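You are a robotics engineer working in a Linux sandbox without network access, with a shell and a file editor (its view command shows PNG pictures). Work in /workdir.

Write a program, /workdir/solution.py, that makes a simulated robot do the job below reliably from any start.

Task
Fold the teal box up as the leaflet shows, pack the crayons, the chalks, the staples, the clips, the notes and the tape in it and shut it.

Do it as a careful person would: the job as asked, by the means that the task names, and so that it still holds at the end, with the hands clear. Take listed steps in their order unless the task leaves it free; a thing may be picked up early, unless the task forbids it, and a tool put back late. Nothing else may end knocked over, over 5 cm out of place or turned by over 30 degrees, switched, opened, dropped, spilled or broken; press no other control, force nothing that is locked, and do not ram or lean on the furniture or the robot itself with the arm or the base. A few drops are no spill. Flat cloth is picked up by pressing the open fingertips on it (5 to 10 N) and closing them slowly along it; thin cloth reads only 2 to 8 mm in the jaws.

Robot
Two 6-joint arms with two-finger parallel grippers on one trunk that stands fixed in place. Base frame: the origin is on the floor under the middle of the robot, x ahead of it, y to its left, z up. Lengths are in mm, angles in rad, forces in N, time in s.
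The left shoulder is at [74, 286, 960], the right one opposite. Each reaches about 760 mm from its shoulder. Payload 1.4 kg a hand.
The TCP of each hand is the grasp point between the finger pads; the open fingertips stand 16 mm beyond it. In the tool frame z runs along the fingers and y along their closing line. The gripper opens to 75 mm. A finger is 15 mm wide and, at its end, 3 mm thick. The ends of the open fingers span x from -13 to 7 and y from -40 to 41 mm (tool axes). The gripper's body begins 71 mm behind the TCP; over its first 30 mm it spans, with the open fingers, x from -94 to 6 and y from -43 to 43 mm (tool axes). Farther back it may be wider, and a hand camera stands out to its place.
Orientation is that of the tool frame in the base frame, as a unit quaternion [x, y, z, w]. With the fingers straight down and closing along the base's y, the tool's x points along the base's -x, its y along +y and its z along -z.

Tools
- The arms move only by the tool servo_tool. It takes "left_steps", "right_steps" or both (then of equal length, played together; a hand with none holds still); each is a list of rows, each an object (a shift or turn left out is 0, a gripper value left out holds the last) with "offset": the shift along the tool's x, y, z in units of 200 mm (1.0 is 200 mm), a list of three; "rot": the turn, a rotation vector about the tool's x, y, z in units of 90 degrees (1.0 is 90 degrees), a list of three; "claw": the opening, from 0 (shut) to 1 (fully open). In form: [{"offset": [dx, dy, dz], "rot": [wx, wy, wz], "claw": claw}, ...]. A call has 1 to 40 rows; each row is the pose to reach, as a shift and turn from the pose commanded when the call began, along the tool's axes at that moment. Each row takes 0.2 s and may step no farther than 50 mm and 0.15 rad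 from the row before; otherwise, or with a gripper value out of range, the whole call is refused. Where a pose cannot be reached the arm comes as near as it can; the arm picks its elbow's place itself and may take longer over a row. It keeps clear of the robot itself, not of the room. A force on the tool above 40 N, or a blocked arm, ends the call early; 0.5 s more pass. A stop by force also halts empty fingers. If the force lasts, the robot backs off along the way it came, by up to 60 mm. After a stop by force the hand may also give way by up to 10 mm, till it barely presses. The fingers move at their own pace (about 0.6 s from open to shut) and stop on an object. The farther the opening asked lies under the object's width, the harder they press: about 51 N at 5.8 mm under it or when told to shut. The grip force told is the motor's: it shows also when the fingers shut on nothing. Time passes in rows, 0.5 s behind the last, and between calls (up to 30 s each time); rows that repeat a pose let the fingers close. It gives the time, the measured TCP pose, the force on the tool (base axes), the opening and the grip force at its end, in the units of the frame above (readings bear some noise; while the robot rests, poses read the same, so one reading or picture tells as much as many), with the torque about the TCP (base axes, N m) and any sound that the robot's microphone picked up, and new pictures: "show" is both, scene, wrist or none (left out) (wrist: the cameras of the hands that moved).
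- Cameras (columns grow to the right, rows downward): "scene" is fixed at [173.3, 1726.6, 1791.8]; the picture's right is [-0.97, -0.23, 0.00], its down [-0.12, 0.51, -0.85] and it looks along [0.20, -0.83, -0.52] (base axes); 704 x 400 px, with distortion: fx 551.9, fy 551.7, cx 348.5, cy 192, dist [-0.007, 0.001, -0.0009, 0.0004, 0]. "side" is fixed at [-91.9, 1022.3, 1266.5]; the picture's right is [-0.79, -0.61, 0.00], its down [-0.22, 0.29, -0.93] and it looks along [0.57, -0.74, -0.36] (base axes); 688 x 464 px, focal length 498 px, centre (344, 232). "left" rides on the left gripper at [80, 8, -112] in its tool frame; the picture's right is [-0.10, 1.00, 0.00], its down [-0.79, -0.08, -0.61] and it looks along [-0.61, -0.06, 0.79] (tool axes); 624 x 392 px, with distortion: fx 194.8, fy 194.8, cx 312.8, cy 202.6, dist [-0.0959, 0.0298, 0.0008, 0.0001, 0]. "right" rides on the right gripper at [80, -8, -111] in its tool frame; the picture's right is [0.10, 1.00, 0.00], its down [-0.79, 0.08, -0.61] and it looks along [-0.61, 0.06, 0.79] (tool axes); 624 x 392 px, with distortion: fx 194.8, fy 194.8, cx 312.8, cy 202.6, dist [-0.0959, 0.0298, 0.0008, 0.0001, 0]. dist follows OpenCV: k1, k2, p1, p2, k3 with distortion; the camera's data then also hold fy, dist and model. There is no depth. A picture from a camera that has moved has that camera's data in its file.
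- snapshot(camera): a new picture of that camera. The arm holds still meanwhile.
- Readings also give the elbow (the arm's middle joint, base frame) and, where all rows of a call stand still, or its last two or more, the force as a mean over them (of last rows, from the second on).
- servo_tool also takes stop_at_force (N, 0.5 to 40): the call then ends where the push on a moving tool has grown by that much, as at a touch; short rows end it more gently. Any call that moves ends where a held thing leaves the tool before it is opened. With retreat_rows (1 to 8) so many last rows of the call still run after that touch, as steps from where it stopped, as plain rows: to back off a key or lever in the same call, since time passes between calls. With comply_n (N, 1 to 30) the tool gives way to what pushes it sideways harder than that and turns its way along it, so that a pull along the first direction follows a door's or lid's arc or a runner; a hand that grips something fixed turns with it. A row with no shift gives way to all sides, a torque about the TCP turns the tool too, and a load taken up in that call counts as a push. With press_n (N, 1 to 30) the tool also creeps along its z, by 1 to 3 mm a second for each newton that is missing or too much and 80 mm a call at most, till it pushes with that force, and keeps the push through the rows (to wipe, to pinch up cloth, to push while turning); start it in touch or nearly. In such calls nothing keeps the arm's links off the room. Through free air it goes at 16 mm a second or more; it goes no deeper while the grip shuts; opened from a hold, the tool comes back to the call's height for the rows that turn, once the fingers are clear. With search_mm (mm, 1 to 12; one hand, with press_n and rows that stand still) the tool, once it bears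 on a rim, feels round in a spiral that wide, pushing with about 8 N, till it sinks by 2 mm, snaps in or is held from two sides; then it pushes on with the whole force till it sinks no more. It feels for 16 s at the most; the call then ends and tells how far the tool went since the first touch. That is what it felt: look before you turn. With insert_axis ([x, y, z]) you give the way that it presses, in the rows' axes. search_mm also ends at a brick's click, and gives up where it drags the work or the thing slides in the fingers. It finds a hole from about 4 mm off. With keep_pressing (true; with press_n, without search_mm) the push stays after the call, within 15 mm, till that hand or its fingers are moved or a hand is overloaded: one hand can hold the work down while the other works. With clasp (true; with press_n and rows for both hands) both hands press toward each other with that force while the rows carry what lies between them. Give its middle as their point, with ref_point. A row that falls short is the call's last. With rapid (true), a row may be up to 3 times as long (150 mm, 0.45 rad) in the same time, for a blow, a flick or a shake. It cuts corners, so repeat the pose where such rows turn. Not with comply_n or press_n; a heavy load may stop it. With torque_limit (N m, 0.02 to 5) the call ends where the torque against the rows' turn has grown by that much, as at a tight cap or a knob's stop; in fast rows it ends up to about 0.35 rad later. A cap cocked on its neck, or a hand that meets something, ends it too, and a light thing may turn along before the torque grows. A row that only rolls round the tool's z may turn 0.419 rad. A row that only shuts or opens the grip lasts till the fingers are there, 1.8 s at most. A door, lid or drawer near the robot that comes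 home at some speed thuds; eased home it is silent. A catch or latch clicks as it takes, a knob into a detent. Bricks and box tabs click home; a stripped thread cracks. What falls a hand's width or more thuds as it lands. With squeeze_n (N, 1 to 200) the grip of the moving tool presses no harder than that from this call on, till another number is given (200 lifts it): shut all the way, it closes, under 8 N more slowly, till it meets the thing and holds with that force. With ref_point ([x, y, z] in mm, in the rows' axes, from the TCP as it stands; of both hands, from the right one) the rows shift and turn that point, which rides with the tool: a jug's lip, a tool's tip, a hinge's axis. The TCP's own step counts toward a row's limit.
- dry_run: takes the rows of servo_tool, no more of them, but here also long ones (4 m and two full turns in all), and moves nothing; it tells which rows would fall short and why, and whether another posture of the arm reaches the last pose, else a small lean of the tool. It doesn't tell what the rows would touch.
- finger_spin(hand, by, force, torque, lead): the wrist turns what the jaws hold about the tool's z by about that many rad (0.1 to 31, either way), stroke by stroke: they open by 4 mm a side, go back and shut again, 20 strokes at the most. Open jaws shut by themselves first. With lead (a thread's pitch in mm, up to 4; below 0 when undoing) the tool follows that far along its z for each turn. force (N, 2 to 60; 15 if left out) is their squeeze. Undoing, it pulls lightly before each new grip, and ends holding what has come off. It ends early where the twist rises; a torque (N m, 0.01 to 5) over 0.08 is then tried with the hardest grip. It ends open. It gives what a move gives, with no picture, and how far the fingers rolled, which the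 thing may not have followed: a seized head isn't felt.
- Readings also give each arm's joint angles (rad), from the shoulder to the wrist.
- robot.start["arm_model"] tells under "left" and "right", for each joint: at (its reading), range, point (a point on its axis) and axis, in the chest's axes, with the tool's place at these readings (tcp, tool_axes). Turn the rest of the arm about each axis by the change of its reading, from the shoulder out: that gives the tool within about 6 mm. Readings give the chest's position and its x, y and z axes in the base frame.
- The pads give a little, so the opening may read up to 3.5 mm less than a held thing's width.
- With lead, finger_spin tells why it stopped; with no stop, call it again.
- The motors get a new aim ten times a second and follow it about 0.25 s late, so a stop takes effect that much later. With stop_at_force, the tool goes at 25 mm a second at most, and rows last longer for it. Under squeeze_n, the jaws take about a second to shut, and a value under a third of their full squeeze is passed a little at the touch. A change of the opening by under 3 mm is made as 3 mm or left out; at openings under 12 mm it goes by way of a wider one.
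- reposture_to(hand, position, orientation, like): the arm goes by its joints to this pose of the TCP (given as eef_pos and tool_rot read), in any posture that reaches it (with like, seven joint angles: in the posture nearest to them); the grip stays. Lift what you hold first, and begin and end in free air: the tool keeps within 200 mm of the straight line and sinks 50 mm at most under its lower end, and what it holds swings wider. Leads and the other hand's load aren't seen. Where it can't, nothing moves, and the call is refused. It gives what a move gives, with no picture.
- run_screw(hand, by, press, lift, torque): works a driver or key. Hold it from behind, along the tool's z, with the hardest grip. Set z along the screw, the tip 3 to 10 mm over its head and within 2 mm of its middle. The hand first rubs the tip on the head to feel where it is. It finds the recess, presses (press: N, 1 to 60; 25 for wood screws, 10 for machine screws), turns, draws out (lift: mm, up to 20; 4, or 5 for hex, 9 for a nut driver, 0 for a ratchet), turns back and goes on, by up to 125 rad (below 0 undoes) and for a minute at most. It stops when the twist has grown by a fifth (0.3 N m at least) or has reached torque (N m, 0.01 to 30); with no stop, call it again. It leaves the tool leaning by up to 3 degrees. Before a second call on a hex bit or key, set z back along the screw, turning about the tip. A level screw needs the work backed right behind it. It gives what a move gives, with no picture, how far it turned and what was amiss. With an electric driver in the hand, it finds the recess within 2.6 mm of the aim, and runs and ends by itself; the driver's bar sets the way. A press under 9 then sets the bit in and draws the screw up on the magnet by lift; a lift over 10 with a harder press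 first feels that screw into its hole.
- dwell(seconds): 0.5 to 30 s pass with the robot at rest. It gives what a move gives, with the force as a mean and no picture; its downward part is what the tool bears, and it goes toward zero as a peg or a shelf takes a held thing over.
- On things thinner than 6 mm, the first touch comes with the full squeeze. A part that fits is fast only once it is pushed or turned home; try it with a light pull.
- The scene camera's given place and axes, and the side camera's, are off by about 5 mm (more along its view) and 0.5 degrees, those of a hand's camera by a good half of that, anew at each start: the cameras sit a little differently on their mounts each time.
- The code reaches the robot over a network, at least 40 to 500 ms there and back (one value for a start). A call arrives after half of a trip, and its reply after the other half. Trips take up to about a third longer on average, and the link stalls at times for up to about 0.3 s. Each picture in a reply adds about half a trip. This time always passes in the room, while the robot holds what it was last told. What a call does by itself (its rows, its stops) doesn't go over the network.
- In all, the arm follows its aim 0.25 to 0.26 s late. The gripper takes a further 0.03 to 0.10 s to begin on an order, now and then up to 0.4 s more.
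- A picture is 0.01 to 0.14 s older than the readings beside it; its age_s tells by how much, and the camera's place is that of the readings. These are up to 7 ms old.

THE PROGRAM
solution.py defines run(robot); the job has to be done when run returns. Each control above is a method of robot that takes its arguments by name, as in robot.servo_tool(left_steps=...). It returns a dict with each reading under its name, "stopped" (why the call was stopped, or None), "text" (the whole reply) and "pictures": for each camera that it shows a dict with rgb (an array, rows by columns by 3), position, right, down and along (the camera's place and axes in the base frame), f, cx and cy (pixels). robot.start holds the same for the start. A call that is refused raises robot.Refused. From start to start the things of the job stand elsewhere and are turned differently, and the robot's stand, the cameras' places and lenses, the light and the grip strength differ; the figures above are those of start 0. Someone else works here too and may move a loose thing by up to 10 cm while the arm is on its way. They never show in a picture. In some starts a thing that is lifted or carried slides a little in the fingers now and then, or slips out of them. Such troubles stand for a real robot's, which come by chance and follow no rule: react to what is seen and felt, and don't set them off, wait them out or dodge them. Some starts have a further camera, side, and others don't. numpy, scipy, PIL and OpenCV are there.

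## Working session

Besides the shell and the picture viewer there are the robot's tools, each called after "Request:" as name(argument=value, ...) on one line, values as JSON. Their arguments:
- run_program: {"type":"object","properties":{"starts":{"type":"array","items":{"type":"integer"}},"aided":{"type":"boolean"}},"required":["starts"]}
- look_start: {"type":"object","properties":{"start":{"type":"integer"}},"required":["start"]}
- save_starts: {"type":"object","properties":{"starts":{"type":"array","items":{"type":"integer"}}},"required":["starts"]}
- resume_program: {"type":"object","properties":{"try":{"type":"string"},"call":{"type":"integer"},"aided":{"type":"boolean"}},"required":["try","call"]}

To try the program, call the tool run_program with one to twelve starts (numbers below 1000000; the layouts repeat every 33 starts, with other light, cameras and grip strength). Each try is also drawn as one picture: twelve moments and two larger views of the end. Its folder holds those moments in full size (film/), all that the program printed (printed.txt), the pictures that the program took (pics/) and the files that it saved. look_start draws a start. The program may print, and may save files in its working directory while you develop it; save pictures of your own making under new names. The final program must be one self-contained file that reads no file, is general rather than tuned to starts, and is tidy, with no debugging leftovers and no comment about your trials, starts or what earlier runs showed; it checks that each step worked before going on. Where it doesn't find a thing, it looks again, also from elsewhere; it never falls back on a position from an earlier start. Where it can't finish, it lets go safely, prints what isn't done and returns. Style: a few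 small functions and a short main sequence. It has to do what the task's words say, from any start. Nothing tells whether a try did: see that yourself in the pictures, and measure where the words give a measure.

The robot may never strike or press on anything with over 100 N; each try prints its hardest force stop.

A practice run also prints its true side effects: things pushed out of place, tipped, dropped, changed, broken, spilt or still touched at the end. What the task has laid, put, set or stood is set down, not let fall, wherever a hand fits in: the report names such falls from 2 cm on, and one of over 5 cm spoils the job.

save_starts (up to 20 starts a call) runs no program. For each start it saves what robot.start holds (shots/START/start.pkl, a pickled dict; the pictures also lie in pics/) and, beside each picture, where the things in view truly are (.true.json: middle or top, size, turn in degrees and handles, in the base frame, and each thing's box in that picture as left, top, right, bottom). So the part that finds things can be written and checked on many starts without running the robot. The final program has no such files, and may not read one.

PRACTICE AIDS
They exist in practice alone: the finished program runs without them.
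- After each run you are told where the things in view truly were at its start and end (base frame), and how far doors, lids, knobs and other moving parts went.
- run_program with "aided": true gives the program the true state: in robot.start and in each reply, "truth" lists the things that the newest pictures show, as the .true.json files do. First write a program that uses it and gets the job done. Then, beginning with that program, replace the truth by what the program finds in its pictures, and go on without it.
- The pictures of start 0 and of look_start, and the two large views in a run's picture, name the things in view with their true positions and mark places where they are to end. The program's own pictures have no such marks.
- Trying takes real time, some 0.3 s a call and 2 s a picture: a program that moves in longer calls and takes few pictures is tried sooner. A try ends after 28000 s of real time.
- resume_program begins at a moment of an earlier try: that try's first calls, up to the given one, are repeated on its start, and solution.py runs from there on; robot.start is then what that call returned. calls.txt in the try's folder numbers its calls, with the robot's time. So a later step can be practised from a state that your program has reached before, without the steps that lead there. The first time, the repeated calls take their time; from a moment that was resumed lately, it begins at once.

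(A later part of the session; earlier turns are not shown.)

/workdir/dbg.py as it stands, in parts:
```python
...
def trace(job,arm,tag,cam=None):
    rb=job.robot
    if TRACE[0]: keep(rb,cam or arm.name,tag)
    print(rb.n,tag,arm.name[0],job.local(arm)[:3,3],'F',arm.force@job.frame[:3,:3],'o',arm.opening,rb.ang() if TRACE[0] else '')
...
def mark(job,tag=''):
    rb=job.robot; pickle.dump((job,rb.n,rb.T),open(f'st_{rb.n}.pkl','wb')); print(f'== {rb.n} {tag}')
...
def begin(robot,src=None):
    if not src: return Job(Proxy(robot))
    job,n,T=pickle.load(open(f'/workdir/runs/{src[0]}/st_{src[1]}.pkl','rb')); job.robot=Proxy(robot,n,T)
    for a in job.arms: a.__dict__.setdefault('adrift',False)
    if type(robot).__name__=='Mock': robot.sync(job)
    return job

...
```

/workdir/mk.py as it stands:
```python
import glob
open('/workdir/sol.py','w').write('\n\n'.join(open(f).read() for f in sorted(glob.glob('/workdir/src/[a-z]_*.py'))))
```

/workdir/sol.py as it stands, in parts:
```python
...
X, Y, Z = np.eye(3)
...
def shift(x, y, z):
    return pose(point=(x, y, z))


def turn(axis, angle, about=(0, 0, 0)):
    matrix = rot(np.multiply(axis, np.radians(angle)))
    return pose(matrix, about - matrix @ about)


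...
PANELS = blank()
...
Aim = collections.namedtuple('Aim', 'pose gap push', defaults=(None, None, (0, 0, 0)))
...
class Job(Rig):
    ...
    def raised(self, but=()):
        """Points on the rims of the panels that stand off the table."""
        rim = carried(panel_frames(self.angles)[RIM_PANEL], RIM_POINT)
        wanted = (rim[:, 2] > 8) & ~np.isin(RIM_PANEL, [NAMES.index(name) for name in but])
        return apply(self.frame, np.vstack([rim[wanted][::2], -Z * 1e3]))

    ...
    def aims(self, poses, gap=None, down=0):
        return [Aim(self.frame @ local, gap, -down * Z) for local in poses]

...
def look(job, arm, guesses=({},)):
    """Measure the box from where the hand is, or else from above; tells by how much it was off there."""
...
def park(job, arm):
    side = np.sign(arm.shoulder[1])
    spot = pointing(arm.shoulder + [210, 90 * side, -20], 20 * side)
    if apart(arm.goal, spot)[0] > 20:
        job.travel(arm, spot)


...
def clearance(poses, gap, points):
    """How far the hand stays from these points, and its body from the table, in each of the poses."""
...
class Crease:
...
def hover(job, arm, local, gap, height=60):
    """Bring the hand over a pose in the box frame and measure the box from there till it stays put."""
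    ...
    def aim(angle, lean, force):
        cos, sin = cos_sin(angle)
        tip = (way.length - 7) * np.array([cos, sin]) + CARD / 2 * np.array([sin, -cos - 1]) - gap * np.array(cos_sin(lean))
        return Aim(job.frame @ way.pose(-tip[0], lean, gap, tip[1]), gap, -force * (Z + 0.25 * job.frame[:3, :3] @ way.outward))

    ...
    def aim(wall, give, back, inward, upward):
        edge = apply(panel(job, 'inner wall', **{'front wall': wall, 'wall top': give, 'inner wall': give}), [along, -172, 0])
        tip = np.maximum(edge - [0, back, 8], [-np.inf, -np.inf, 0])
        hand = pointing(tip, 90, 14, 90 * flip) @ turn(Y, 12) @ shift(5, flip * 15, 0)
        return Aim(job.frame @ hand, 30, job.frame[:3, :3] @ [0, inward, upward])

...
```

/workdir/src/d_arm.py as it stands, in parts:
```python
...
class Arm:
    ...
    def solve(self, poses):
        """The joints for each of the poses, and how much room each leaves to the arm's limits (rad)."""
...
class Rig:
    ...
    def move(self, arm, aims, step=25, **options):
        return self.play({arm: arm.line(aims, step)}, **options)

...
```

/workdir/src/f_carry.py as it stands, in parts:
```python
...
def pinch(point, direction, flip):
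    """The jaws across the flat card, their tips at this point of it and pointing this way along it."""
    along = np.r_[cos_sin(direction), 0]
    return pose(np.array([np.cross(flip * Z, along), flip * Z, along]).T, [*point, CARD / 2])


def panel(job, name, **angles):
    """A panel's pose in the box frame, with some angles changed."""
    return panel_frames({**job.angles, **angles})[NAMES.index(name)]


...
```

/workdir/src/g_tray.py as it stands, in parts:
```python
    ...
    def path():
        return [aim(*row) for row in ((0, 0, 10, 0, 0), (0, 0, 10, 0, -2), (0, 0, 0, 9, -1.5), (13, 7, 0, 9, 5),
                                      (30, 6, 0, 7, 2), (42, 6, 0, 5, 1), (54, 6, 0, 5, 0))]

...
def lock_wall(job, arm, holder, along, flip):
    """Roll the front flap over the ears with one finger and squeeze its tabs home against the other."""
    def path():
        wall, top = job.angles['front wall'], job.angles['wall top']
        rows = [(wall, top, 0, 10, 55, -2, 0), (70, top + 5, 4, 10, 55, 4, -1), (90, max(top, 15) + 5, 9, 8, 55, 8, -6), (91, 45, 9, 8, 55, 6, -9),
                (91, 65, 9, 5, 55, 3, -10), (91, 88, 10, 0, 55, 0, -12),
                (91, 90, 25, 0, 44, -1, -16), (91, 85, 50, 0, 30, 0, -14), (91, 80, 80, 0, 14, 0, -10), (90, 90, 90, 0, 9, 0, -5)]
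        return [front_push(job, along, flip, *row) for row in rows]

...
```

View /workdir/v/a.png

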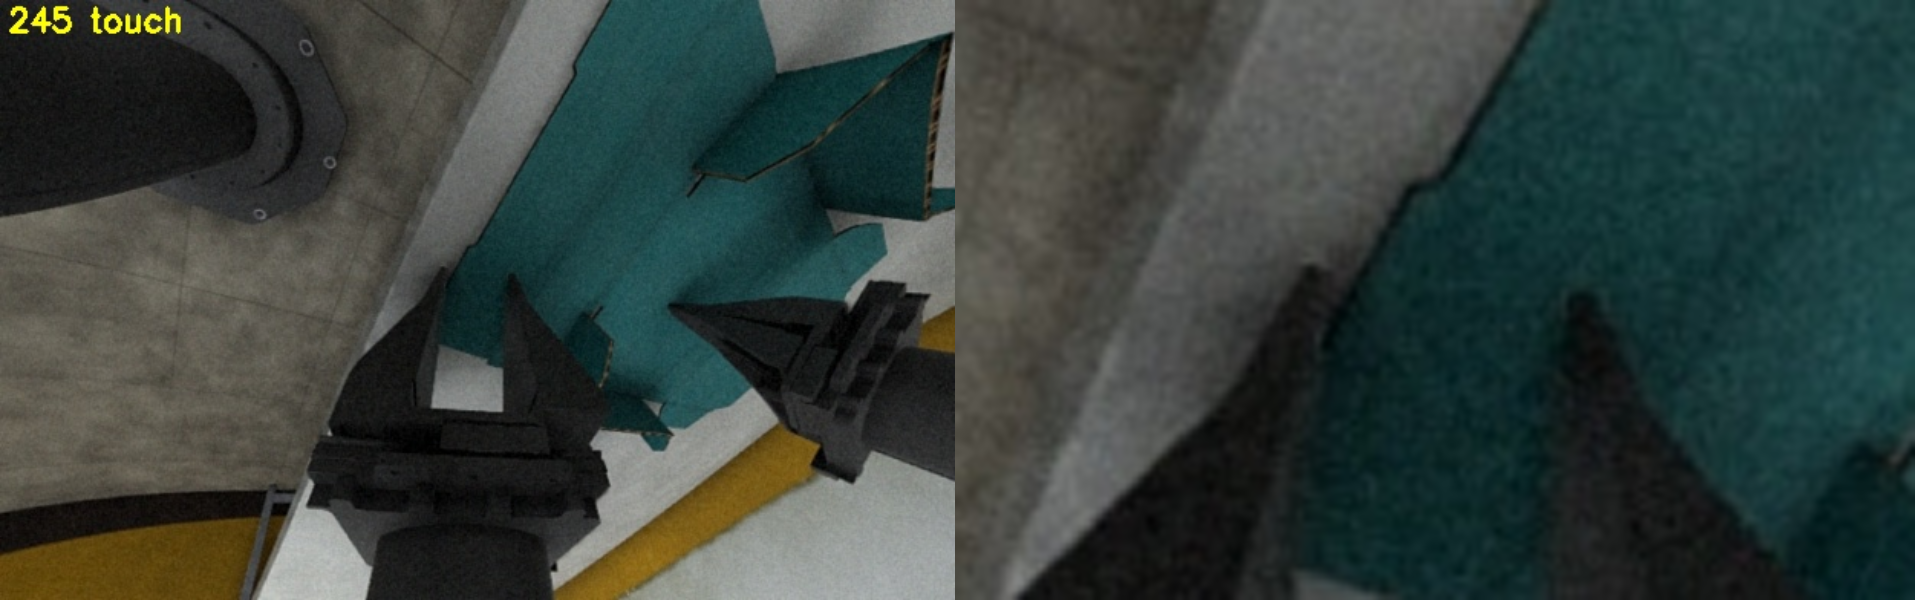

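```bash
cd /workdir
cat >> src/f_carry.py <<'E'


def tip_over(job, arm, wall, most):
    """Take the tray by a side and tip it over a wall's hinge, so that the table bends the wall up."""
    outward = PANELS[wall][1]
    sides = (('left side', -1), ('right side', 1))
    grips = np.array([panel(job, name) @ pinch((sign * 116, outward[1] * y), 90 + sign * 90 + pitch, flip)
                      for name, sign in sides for y in range(10, 56, 5) for pitch in range(-30, 31, 5) for flip in (1, -1)])
    route = np.array([job.frame @ turn(np.cross(Z, outward), angle, 74 * outward) for angle in np.linspace(0, most, 9)])
    room = arm.solve(route[:, None] @ grips)[1].min(0)
    free = np.minimum(clearance(job.frame @ grips, 20, job.raised(dict(sides))), clearance(route[-1] @ grips, 0, -1e3 * Z[None]) - 10)
    best = np.argmax(np.minimum(room, 0.2) + np.minimum(free - 6, 0) / 20 + grips[:, :3, 3] @ outward / 300)
    grip = grips[best]
    print('  grip', grip[:3, 3], grip[:3, 2].round(2), grip[:3, 0].round(2), room[best].round(2), free[best].round())
    hover(job, arm, grip @ shift(0, 0, -45), 26, 30)
    job.move(arm, job.aims([grip @ shift(0, 0, -45), grip]), step=15)
    job.move(arm, job.aims([grip] * 4, 0), squeeze_n=200)
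    route = [Aim(job.frame @ turn(np.cross(Z, outward), angle, 74 * outward) @ grip, 0, -9 * Z) for angle in np.linspace(0, most, 13)]
    for part in (route[:5], route[5:9], route[9:]):
        job.move(arm, part)
        trace(job, arm, 'tip')
    job.move(arm, [aim._replace(push=-2 * Z) for aim in route[::-2]] + job.aims([grip]))
    trace(job, arm, 'back')
    job.move(arm, job.aims([grip] * 3, 34) + job.aims([grip @ shift(0, 0, -45), shift(0, 0, 30) @ grip @ shift(0, 0, -45)]))
E
python3 mk.py
cat > solution.py <<'E'
import sys; sys.path.insert(0,'/workdir')
from dbg import *
def run(robot):
    job=begin(robot,('050_start15',223)); arm=job.left
    park(job,job.right)
    tip_over(job,arm,'front wall',70)
    look(job,arm,[{'front wall':a} for a in (0,15,30)]); mark(job)
    assert job.angles['front wall']>12
    lock_wall(job,arm,job.right,-20,1)
    look(job,arm,[{'front wall':90,'wall top':90,'inner wall':90,'left front ear':90,'right front ear':90,'left side':90,'right side':90},{'front wall':50,'wall top':45,'inner wall':30},{'front wall':50,'wall top':45,'inner wall':0}]); mark(job)
E
python3 mock.py 15 2>&1 | head -6
```

```text
  grip [-106.76  -55.     11.  ] [ 0.02 -0.42 -0.91] [-0.01 -0.91  0.42] 0.26 7.0
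227 seel ok 1.00/0.01 d[0.48 0.58 0.59] rs:89 rfe:78 rbe:-43 ls:88 lfe:79 lbe:-43 |  box 409,184,741 -99 t0
231 tip l [-100.63  -53.56   -2.84] F [0. 0. 0.] o 0.0  box 409,184,741 -99 t0
233 tip l [-104.5   -87.64    3.47] F [0. 0. 0.] o 0.0  box 409,184,741 -99 t0
235 tip l [-109.25 -113.52   -8.16] F [0. 0. 0.] o 0.0  box 409,184,741 -99 t0
237 back l [-98.12 -47.27  -0.54] F [0. 0. 0.] o 0.0  box 409,184,741 -99 t0
```

Request:
resume_program(try="050_start15", call=223, aided=true)

```text
start 15: the program ran to its end; ended at 561 s after 42 calls; force stops 0; side effects: none; picture: runs/055_start15/film.png
truly, at the start (base frame, mm): teal box middle [409.0, 184.0, 741.0], turned -99.0 degrees; crayons middle [448.0, -168.0, 761.0], turned 40.0 degrees; teal box inside top [410.0, 183.0, 743.0], turned -99.0 degrees; chalks middle [532.0, -97.0, 761.0], turned 40.0 degrees; staples middle [504.0, -235.0, 760.0], turned 40.0 degrees; clips middle [589.0, -165.0, 761.0], turned 40.0 degrees; notes middle [561.0, -303.0, 761.0], turned 40.0 degrees; tape middle [645.0, -232.0, 761.0], turned 40.0 degrees; teal box right front ear middle [290.0, 73.0, 741.0], turned to -0.0 degrees (shut 90.0, open 0.0); teal box right side middle [387.0, 56.0, 741.0], turned to 0.0 degrees (shut 90.0, open 0.0); teal box front wall middle [313.0, 200.0, 741.0], turned to -0.0 degrees (shut 90.0, open 0.0); teal box wall top middle [288.0, 204.0, 741.0], turned to -0.0 degrees (shut 90.0, open 0.0); teal box inner wall middle [263.0, 208.0, 741.0], turned to -0.0 degrees (shut 90.0, open 0.0); teal box right back ear middle [482.0, 41.0, 741.0], turned to 0.0 degrees (shut 90.0, open 0.0); teal box back wall middle [504.0, 168.0, 741.0], turned to -0.0 degrees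 (shut 90.0, open 0.0); teal box left front ear middle [332.0, 327.0, 741.0], turned to -0.0 degrees (shut 90.0, open 0.0)
truly, at the end (base frame, mm): teal box middle [479.0, 137.0, 741.0], turned -88.0 degrees; crayons middle [448.0, -168.0, 761.0], turned 40.0 degrees; teal box inside top [480.0, 137.0, 743.0], turned -88.0 degrees; chalks middle [532.0, -97.0, 761.0], turned 40.0 degrees; staples middle [504.0, -235.0, 760.0], turned 40.0 degrees; clips middle [589.0, -165.0, 761.0], turned 40.0 degrees; notes middle [561.0, -303.0, 761.0], turned 40.0 degrees; tape middle [645.0, -232.0, 761.0], turned 40.0 degrees; teal box wall top middle [408.0, 135.0, 788.0], turned to 70.0 degrees (shut 90.0, open 0.0); teal box inner wall middle [412.0, 135.0, 767.0], turned to 107.7 degrees (shut 90.0, open 0.0); teal box front wall middle [405.0, 135.0, 764.0], turned to 89.7 degrees (shut 90.0, open 0.0); teal box left front ear middle [406.0, 213.0, 764.0], turned to 89.6 degrees (shut 90.0, open 0.0); teal box right front ear middle [410.0, 58.0, 764.0], turned to 89.6 degrees (shut 90.0, open 0.0); teal box left side middle [476.0, 244.0, 764.0], turned to 90.1 degrees (shut 90.0, open 0.0); teal box right side middle [482.0, 31.0, 764.0], turned to 90.2 degrees (shut 90.0, open 0.0); teal box back wall middle [576.0, 140.0, 742.0], turned to 0.1 degrees (shut 90.0, open 0.0)
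truly, parts that move: teal box right front ear turns from 90 (shut) to 0 (open) degrees: -0 at the start, -0 to 95.2 on the way, 89.6 at the end; teal box right side turns from 90 (shut) to 0 (open) degrees: 0 at the start, 0 to 90.2 on the way, 90.2 at the end; teal box front wall turns from 90 (shut) to 0 (open) degrees: -0 at the start, -0 to 90.7 on the way, 89.7 at the end; teal box wall top turns from 90 (shut) to 0 (open) degrees: -0 at the start, -0 to 97.8 on the way, 70 at the end; teal box inner wall turns from 90 (shut) to 0 (open) degrees: -0 at the start, -0 to 109.1 on the way, 107.7 at the end; teal box right back ear turns from 90 (shut) to 0 (open) degrees: 0 at the start, -45.1 to 0 on the way, -44.9 at the end; teal box back wall turns from 90 (shut) to 0 (open) degrees: -0 at the start, -1.1 to 0.2 on the way, 0.1 at the end; teal box left front ear turns from 90 (shut) to 0 (open) degrees: -0 at the start, -0 to 92.4 on the way, 89.6 at the end
  grip [-106.8  -55.    11. ] [ 0.  -0.4 -0.9] [-0.  -0.9  0.4] 0.26 7.0
227 seel ok 0.91/0.04 d[ 1.1 -2.6  4.4] rs:90 rfe:79 rbe:-46 ls:88 lfe:79 lbe:-43 | ls:88 lfe:78 lbe:-43 rfe:79 box 474,141,741 -86 t0
231 tip l [-106.1  -58.8   18.1] F [-0.4  5.3  8.8] o 2.2 lfe:78 ls:88 fw:22 lbe:-42 bw:-1 rfe:79 box 469,140,769 -86 t22
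233 tip l [-105.8  -69.5   21. ] F [-0.8  3.5  7.5] o 2.2 lfe:84 ls:88 fw:45 lbe:-42 bw:-1 rfe:82 box 453,139,794 -85 t45
235 tip l [-105.8  -80.4   21. ] F [-1.5 -1.9 12.6] o 2.2 lfe:87 ls:87 fw:68 lbe:-42 bw:-1 rfe:86 box 428,138,810 -85 t68
237 back l [-106.7  -52.6   15.6] F [-0.7 -2.5  1.3] o 2.2 lfe:83 ls:88 fw:33 lbe:-42 rfe:78 box 474,139,742 -86 t0
240 seel ok 0.88/0.04 d[ 1.3 -5.2  1.4] fw:32 rs:87 rfe:79 rbe:-47 ls:88 lfe:79 lbe:-43 | ls:89 lfe:84 lbe:-42 fw:32 rfe:78 box 474,134,741 -86 t0
== 240 
243 seel ok 0.85/0.01 d[-2.7 -0.9 -4.6] fw:33 rs:86 rfe:78 rbe:-47 ls:90 lfe:83 lbe:-43 | fw:32 lfe:84 rfe:78 ls:89 rs:85 box 474,134,741 -86 t0
  hold [60.  55.   3.1] [ 0.1  0.5 -0.8] 25.0 11.0 0.16
248 up l [-26.4 -71.2  76.9] F [-2.2 -6.6  3. ] o 54.6 iw:13 wt:21 rs:83 rbe:-45 fw:91 lfe:91 rfe:92 box 481,138,741 -90 t0
250 bend l [-25.  -57.9  64.4] F [-0.4 -4.9  3.7] o 54.9 iw:13 wt:48 fw:91 rs:84 rbe:-45 lfe:92 rfe:94 box 481,138,741 -90 t0
252 top l [-23.9 -54.   52.4] F [-0.5 -1.7  5. ] o 55.2 wt:70 iw:12 fw:91 rs:87 rbe:-45 lfe:92 rfe:95 box 481,138,741 -90 t0
254 level l [-23.7 -59.5  36.2] F [-0.  -0.3  6.2] o 55.2 wt:98 iw:16 fw:89 rs:90 lfe:90 rbe:-45 rfe:90 box 481,138,741 -90 t0
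256 break l [-26.7 -65.7  12.8] F [-0.3  0.8  4. ] o 44.3 fw:89 iw:60 wt:97 lfe:90 rs:90 rbe:-45 rfe:90 box 481,138,741 -90 t0
258 down l [-27.7 -58.3   5.2] F [2.  3.2 3.4] o 30.7 iw:61 fw:89 wt:97 lfe:90 rs:90 rbe:-45 rfe:90 box 480,138,741 -89 t0
260 shut l [-24.6 -64.1   7.1] F [ 0.3  4.7 -0.6] o 8.7 fw:90 iw:109 wt:71 lfe:90 rs:90 rbe:-45 rfe:90 box 479,137,741 -89 t0
265 seel ok 0.77/0.02 d[ 6.2  3.1 -0.1] fw:90 wt:90 iw:90 rs:92 rfe:90 rbe:-46 ls:89 lfe:90 lbe:-43 | wt:70 iw:108 fw:90 lfe:90 rfe:90 ls:90 rs:90 box 479,137,741 -88 t0
== 265
```

```bash
cd /workdir; ls; wc -l src/*.py
```

```text
__pycache__
cal1.pkl
cal1.py
cal2.py
cases.py
dbg.py
dv.py
ex_ear.py
feas.py
kin.py
kin0.py
kp.py
lay.py
lay2.py
mk.py
mock.py
mont.py
outl.pkl
outl.py
pics
plan.py
runs
shots
sol.py
solution.py
src
start0
t1.py
up.py
v
xl.py
   84 src/a_geom.py
   73 src/b_view.py
  161 src/c_box.py
  222 src/d_arm.py
  129 src/e_look.py
   59 src/f_carry.py
  138 src/f_fold.py
  136 src/g_tray.py
    6 src/z_dev.py
 1008 total
```

```bash
cd /workdir; cat src/a_geom.py src/b_view.py src/c_box.py
```

```text
"""Fold a mailer box up from its flat blank, pack six things in it and shut it.

Lengths are in mm, forces in N and angles in degrees (joints in rad).  The box frame lies on the table under the
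middle of the box's floor, with y toward the lid.  The hands' cameras measure the box before and after each step.
"""
import collections
import itertools

import cv2
import numpy as np
from numpy.linalg import inv, norm
from scipy.ndimage import map_coordinates
from scipy.optimize import least_squares, minimize
from scipy.spatial import ConvexHull
from scipy.spatial.transform import Rotation

X, Y, Z = np.eye(3)
TABLE = 740.0


class Failed(Exception):
    """A step did not work, even when tried again."""


# ---------------------------------------------------------------- geometry

def rot(vector):
    return cv2.Rodrigues(np.asarray(vector, float))[0]


def rotvec(matrix):
    return Rotation.from_matrix(matrix).as_rotvec()


def pose(matrix=np.eye(3), point=(0, 0, 0)):
    result = np.eye(4)
    result[:3, :3], result[:3, 3] = matrix, point
    return result


def shift(x, y, z):
    return pose(point=(x, y, z))


def turn(axis, angle, about=(0, 0, 0)):
    matrix = rot(np.multiply(axis, np.radians(angle)))
    return pose(matrix, about - matrix @ about)


def apply(frame, points):
    return np.asarray(points, float) @ frame[:3, :3].T + frame[:3, 3]


def blend(a, b, part):
    return pose(a[:3, :3] @ rot(rotvec(a[:3, :3].T @ b[:3, :3]) * part), a[:3, 3] + (b[:3, 3] - a[:3, 3]) * part)


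def apart(a, b):
    """The distance and the angle between two poses."""
    return norm(a[:3, 3] - b[:3, 3]), np.degrees(norm(rotvec(a[:3, :3].T @ b[:3, :3])))


def on_table(x, y, yaw):
    return shift(x, y, TABLE) @ turn(Z, yaw)


def heading(vector):
    return np.degrees(np.arctan2(vector[1], vector[0]))


def place_of(frame):
    return np.array([frame[0, 3], frame[1, 3], heading(frame[:, 0])])


def wrap(angle):
    return (angle + 180) % 360 - 180


def cos_sin(angle):
    return np.cos(np.radians(angle)), np.sin(np.radians(angle))


def unit(vectors):
    return vectors / np.maximum(norm(vectors, axis=-1, keepdims=True), 1e-9)
# ---------------------------------------------------------------- pictures

class View:
    """A picture with its lens and its camera's pose."""

    def __init__(self, picture):
        axes = np.array([picture['right'], picture['down'], picture['along']], float).T
        self.pose = pose(Rotation.from_matrix(axes).as_matrix(), picture['position'])
        self.focal = np.array([picture['f'], picture.get('fy', picture['f'])])
        self.centre = np.array([picture['cx'], picture['cy']])
        self.dist = np.array(picture.get('dist', np.zeros(5)), float)
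        self.rgb = cv2.GaussianBlur(np.asarray(picture['rgb'], np.float32), (0, 0), 0.8)
        red, green, blue = cv2.split(self.rgb)
        self.tint = green - red
        self.purity = self.tint / (green + red + 8)
        self.teal = (self.purity > 0.22) & (blue > 0.65 * green) & (blue < 1.45 * green)
        self.clear = np.ones(self.teal.shape, np.uint8)

    def project(self, points):
        """Pixels of points given in the camera's frame."""
        flat = np.clip(points[..., :2] / np.maximum(points[..., 2:], 1e-3), -3, 3)
        x, y = flat[..., 0], flat[..., 1]
        k1, k2, p1, p2, k3 = self.dist
        r = x * x + y * y
        gain = 1 + r * (k1 + r * (k2 + r * k3))
        bent = [x * gain + 2 * p1 * x * y + p2 * (r + 2 * x * x), y * gain + 2 * p2 * x * y + p1 * (r + 2 * y * y)]
        return np.stack(bent, -1) * self.focal + self.centre

    def rays(self, pixels):
        flat = ((np.asarray(pixels, float) - self.centre) / self.focal).reshape(-1, 1, 2)
        flat = cv2.undistortPointsIter(flat, np.eye(3), self.dist, None, None, (cv2.TERM_CRITERIA_COUNT, 12, 0))[:, 0]
        return np.c_[flat, np.ones(len(flat))]

    def on_plane(self, pixels, height):
        """Where the pixels' rays meet a level plane."""
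        rays = self.rays(pixels) @ self.pose[:3, :3].T
        return self.pose[:3, 3] + rays * ((height - self.pose[2, 3]) / np.minimum(rays[:, 2:], -1e-3))

    def outline(self, points, along, outward):
        """Pixels of outline points and the outward normals there."""
        pixels = self.project(points)
        normals = unit(self.project(points + along) - pixels)[:, ::-1] * [1, -1]
        return pixels, normals * np.sign(((self.project(points + outward) - pixels) * normals).sum(1))[:, None]


def sample(image, pixels, order=1):
    return map_coordinates(image, [pixels[..., 1], pixels[..., 0]], order=order, output=np.float32)


def find_edges(image, pixels, normals, reach, gate=None):
    """Seek along each normal where the image falls most steeply; give that pixel and the fall."""
    steps = np.arange(-reach - 1, reach + 1.01, 0.5)
    spots = pixels[:, None] + normals[:, None] * steps[:, None]
    fall = sample(image, spots - normals[:, None]) - sample(image, spots + normals[:, None])
    allowed = 1 if gate is None else gate(spots - 2 * normals[:, None], spots + 2 * normals[:, None])
    best = (fall * allowed * (1 - 0.5 * (steps / reach) ** 2))[:, 2:-2].argmax(1) + 2
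    rows = np.arange(len(pixels))
    near = best[:, None] + np.arange(-2, 3)
    weights = np.maximum(fall[rows[:, None], near], 0) ** 3 + 1e-9
    offsets = (steps[near] * weights).sum(1) / weights.sum(1)
    return pixels + normals * offsets[:, None], (fall * allowed)[rows, best]


def settle(misses, start, slack, scale):
    """Robust least squares on pixel misses, each unknown held near zero within its slack; gives its spread too."""
    x = np.array(start, float)
    for _ in range(3):
        miss = misses(x)
        slopes = np.array([(misses(x + 0.01 * step) - miss) / 0.01 for step in np.eye(len(x))])
        weighted = slopes / (1 + (miss / scale) ** 2) / (2 * scale) ** 2
        spread = inv(weighted @ slopes.T + np.diag(slack ** -2.0))
        x = x - spread @ (weighted @ miss + x / slack ** 2)
    return x, np.sqrt(np.diag(spread))
# ---------------------------------------------------------------- the box and how it is seen

CARD = 3.0


def mirrored(half):
    return half + [(-x, y) for x, y in reversed(half)]


def blank():
    """The panels: name -> parent, outward direction, distance of the hinge, outline."""
    panels = {
        'floor': (None, Y, 0, mirrored([(106.5, -74), (106.5, 74)])),
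        'front wall': ('floor', -Y, 74, mirrored([(106.5, -119.1), (106.5, -74)])),
        'wall top': ('front wall', -Y, 119.1, mirrored([(103.9, -125.9), (103.9, -119.1)])),
        'inner wall': ('wall top', -Y, 125.9, mirrored(
            [(42, -169), (42, -172), (77, -172), (77, -169), (101.3, -169), (103.7, -125.9)])),
        'back wall': ('floor', Y, 74, mirrored([(106.5, 74), (106.5, 118.8)])),
        'lid': ('back wall', Y, 118.8, mirrored([(102.3, 118.8), (102.3, 257)])),
        'tuck': ('lid', Y, 257, mirrored([(97.8, 257), (85.4, 294.1)]))}
    right = {
        'side': ('floor', X, 106.5, [(106.5, -70.7), (152, -70.7), (152, 70.7), (106.5, 70.7)]),
        'front ear': ('side', -Y, 70.7, [(109.5, -70.7), (109.5, -129.4), (140, -129.4), (150, -109.7), (150, -70.7)]),
        'back ear': ('side', Y, 70.7, [(150, 70.7), (150, 103.6), (140, 123.3), (109.5, 123.3), (109.5, 70.7)]),
        'wing': ('lid', X, 102.3, [(102.3, 126), (112, 130.5), (121, 137), (130.5, 149.5), (139.2, 166.8),
                                   (139.2, 236), (102.3, 251.2)])}
    for side, sign in (('right ', 1), ('left ', -1)):
        for name, (parent, outward, hinge, outline) in right.items():
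            panels[side + name] = (side + parent if parent == 'side' else parent, outward * [sign, 1, 1], hinge,
                                   [(sign * x, y) for x, y in outline[::sign]])
    return panels


PANELS = blank()
NAMES = list(PANELS)
SLOTS = [[(x, -70), (x, -65), (x + 36.5, -65), (x + 36.5, -70)] for x in (-77.5, 41)]


def panel_map():
    """Which panel lies where in the flat blank, in cells of a quarter millimetre."""
    cells = np.full((2000, 1300), 255, np.uint8)
    for index, outline in [*enumerate(panel[3] for panel in PANELS.values()), *((255, slot) for slot in SLOTS)]:
        cv2.fillPoly(cells, [np.int32((np.add(outline, [162, 190]) * 4).round())], index)
    return cells


def rim_points():
    """Points along the panels' rims in the flat blank: their panels, places and directions."""
    found = []
    for index, outline in [*enumerate(panel[3] for panel in PANELS.values()), *((0, slot) for slot in SLOTS)]:
        corners = np.c_[outline, np.full(len(outline), CARD / 2)]
        for a, b in zip(corners, np.roll(corners, -1, 0)):
            count = int(norm(b - a) / 5) if norm(b - a) > 9 else 0
            found += [(index, a + (b - a) * (k + 0.5) / count, unit(b - a)) for k in range(count)]
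    return map(np.array, zip(*found))


PANEL_MAP = panel_map()
RIM_PANEL, RIM_POINT, RIM_ALONG = rim_points()


def panel_frames(angles):
    """For each panel, the pose that takes it from the flat blank to its place in the box frame."""
    frames = {None: np.eye(4)}
    for name, (parent, outward, hinge, _) in PANELS.items():
        axis = [outward[1], -outward[0], 0]
        frames[name] = frames[parent] @ turn(axis, angles[name], outward * hinge + Z * CARD / 2)
    return np.array([frames[name] for name in NAMES])


def carried(frames, points, weight=1):
    return np.einsum('nij,nj->ni', frames[:, :3, :3], points) + weight * frames[:, :3, 3]


def cast(frames, rays):
    """For rays from the frames' origin: the depth at which each meets the card, and whether on a teal face."""
    depth, teal = np.full(len(rays), np.inf), np.zeros(len(rays), bool)
    for index, back in enumerate(inv(frames)):
        eye, local = back[:3, 3], rays @ back[:3, :3].T
        for layer, level in enumerate(np.linspace(0, CARD, 3)[::-1 if eye[2] > CARD / 2 else 1]):
            reach = (level - eye[2]) / (local[:, 2] + 1e-9)
            cells = np.clip((eye[:2] + local[:, :2] * reach[:, None] + [162, 190]) * 4 + 0.5, 0, [1299, 1999])
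            hit = (PANEL_MAP[cells[:, 1].astype(int), cells[:, 0].astype(int)] == index) & (reach > 0) & (reach < depth)
            depth[hit], teal[hit] = reach[hit], layer == 0 and abs(eye[2] - CARD / 2) > CARD / 2
    return depth, teal


def visible_rim(view, frames):
    """The rim points where a teal face should be seen to end: panels, places in the blank, pixels, normals."""
    facing = np.sign(inv(frames)[:, 2, 3] - CARD / 2)[RIM_PANEL]
    flat, own = RIM_POINT + np.outer(facing, Z) * CARD / 2, frames[RIM_PANEL]
    points = carried(own, flat)
    pixels, normals = view.outline(points, carried(own, RIM_ALONG, 0), carried(own, np.cross(RIM_ALONG, Z), 0))
    depth, inside = cast(frames, view.rays(pixels - 1.5 * normals))
    outside = cast(frames, view.rays(pixels + normals))[1]
    good = inside & ~outside & (abs(depth - points[:, 2]) < 10) & (points[:, 2] > 30)
    good &= sample(view.clear, pixels, 0) > 0
    return RIM_PANEL[good], flat[good], pixels[good], normals[good]


def fit_box(view, frame, angles, loose, reaches, pivot, tilt=1.5):
    """Fit the box's pose and its loose angles (name -> slack) to the teal edges.

    Gives the pose, the angles, the spreads of the unknowns and the share of the expected edges that was found.
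    """
    def state(x):
        moved = frame @ shift(*(pivot + x[3:6])) @ pose(rot(np.radians(x[:3]))) @ shift(*-pivot)
        return moved, {**angles, **{name: angles[name] + change for name, change in zip(loose, x[6:])}}

    def frames_of(x):
        moved, bent = state(x)
        return inv(view.pose) @ moved @ panel_frames(bent)

    def gate(inner, outer):
        purity = sample(view.purity, inner)
        return ((purity > 0.22) & (sample(view.purity, outer) < 0.7 * purity)
                & (sample(view.clear, outer, 0) > 0))

    slack = np.r_[tilt, tilt, 10, 30, 30, 5 * tilt, list(loose.values())]
    x, spread, share = 0 * slack, slack, 0
    for reach in reaches:
        panels, flat, pixels, normals = visible_rim(view, frames_of(x))
        edges, fall = find_edges(view.tint, pixels, normals, reach, gate)
        good = fall > 4
        if good.sum() < 25:
            return frame, angles, slack, 0

        def misses(x):
            return ((view.project(carried(frames_of(x)[panels], flat)) - edges) * normals).sum(1)[good]

        x, spread = settle(misses, x, slack, reach / 4)
        share = (abs(misses(x)) < 1.2).sum() / len(good)
    return *state(x), spread, share


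def teal_mismatch(view, frame, angles):
    """The teal that is missing on the card or shows beside it, as a share of the card in view."""
    pixels = np.argwhere(view.clear[::4, ::4])[:, ::-1] * 4
    depth, expected = cast(inv(view.pose) @ frame @ panel_frames(angles), view.rays(pixels))
    beside = np.isinf(depth) & (abs(apply(inv(frame), view.on_plane(pixels, TABLE)) - Y * 60) < [190, 270, 50]).all(1)
    return np.where(view.teal[pixels[:, 1], pixels[:, 0]], beside, expected).sum() / max(expected.sum(), 1)


def search_box(views, angles, places):
    """The place on the table (x, y, yaw), at or near one of those given, where the card covers most teal."""
    rows, columns = np.mgrid[20:2000:56, 20:1300:56].reshape(2, -1)
    owner = PANEL_MAP[rows, columns]
    flat = np.c_[columns / 4 - 162, rows / 4 - 190, 0 * rows + CARD / 2][owner < 255]
    points = carried(panel_frames(angles)[owner[owner < 255]], flat)
    maps = [cv2.GaussianBlur(np.float32(view.teal * 1.3 - 0.3) * view.clear, (0, 0), 2) for view in views]

    def cover(place):
        return sum(sample(image, view.project(apply(inv(view.pose) @ on_table(*place), points))).mean()
                   for view, image in zip(views, maps)) / len(views)

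    tries = [minimize(lambda place: -cover(place), start, method='Nelder-Mead',
                      options={'initial_simplex': start + np.vstack([np.zeros(3), np.diag([20, 20, 10])]),
                               'xatol': 0.5, 'fatol': 1})
             for start in np.array(sorted(places, key=cover)[-6:], float)]
    best = min(tries, key=lambda result: result.fun)
    return best.x, -best.fun
```

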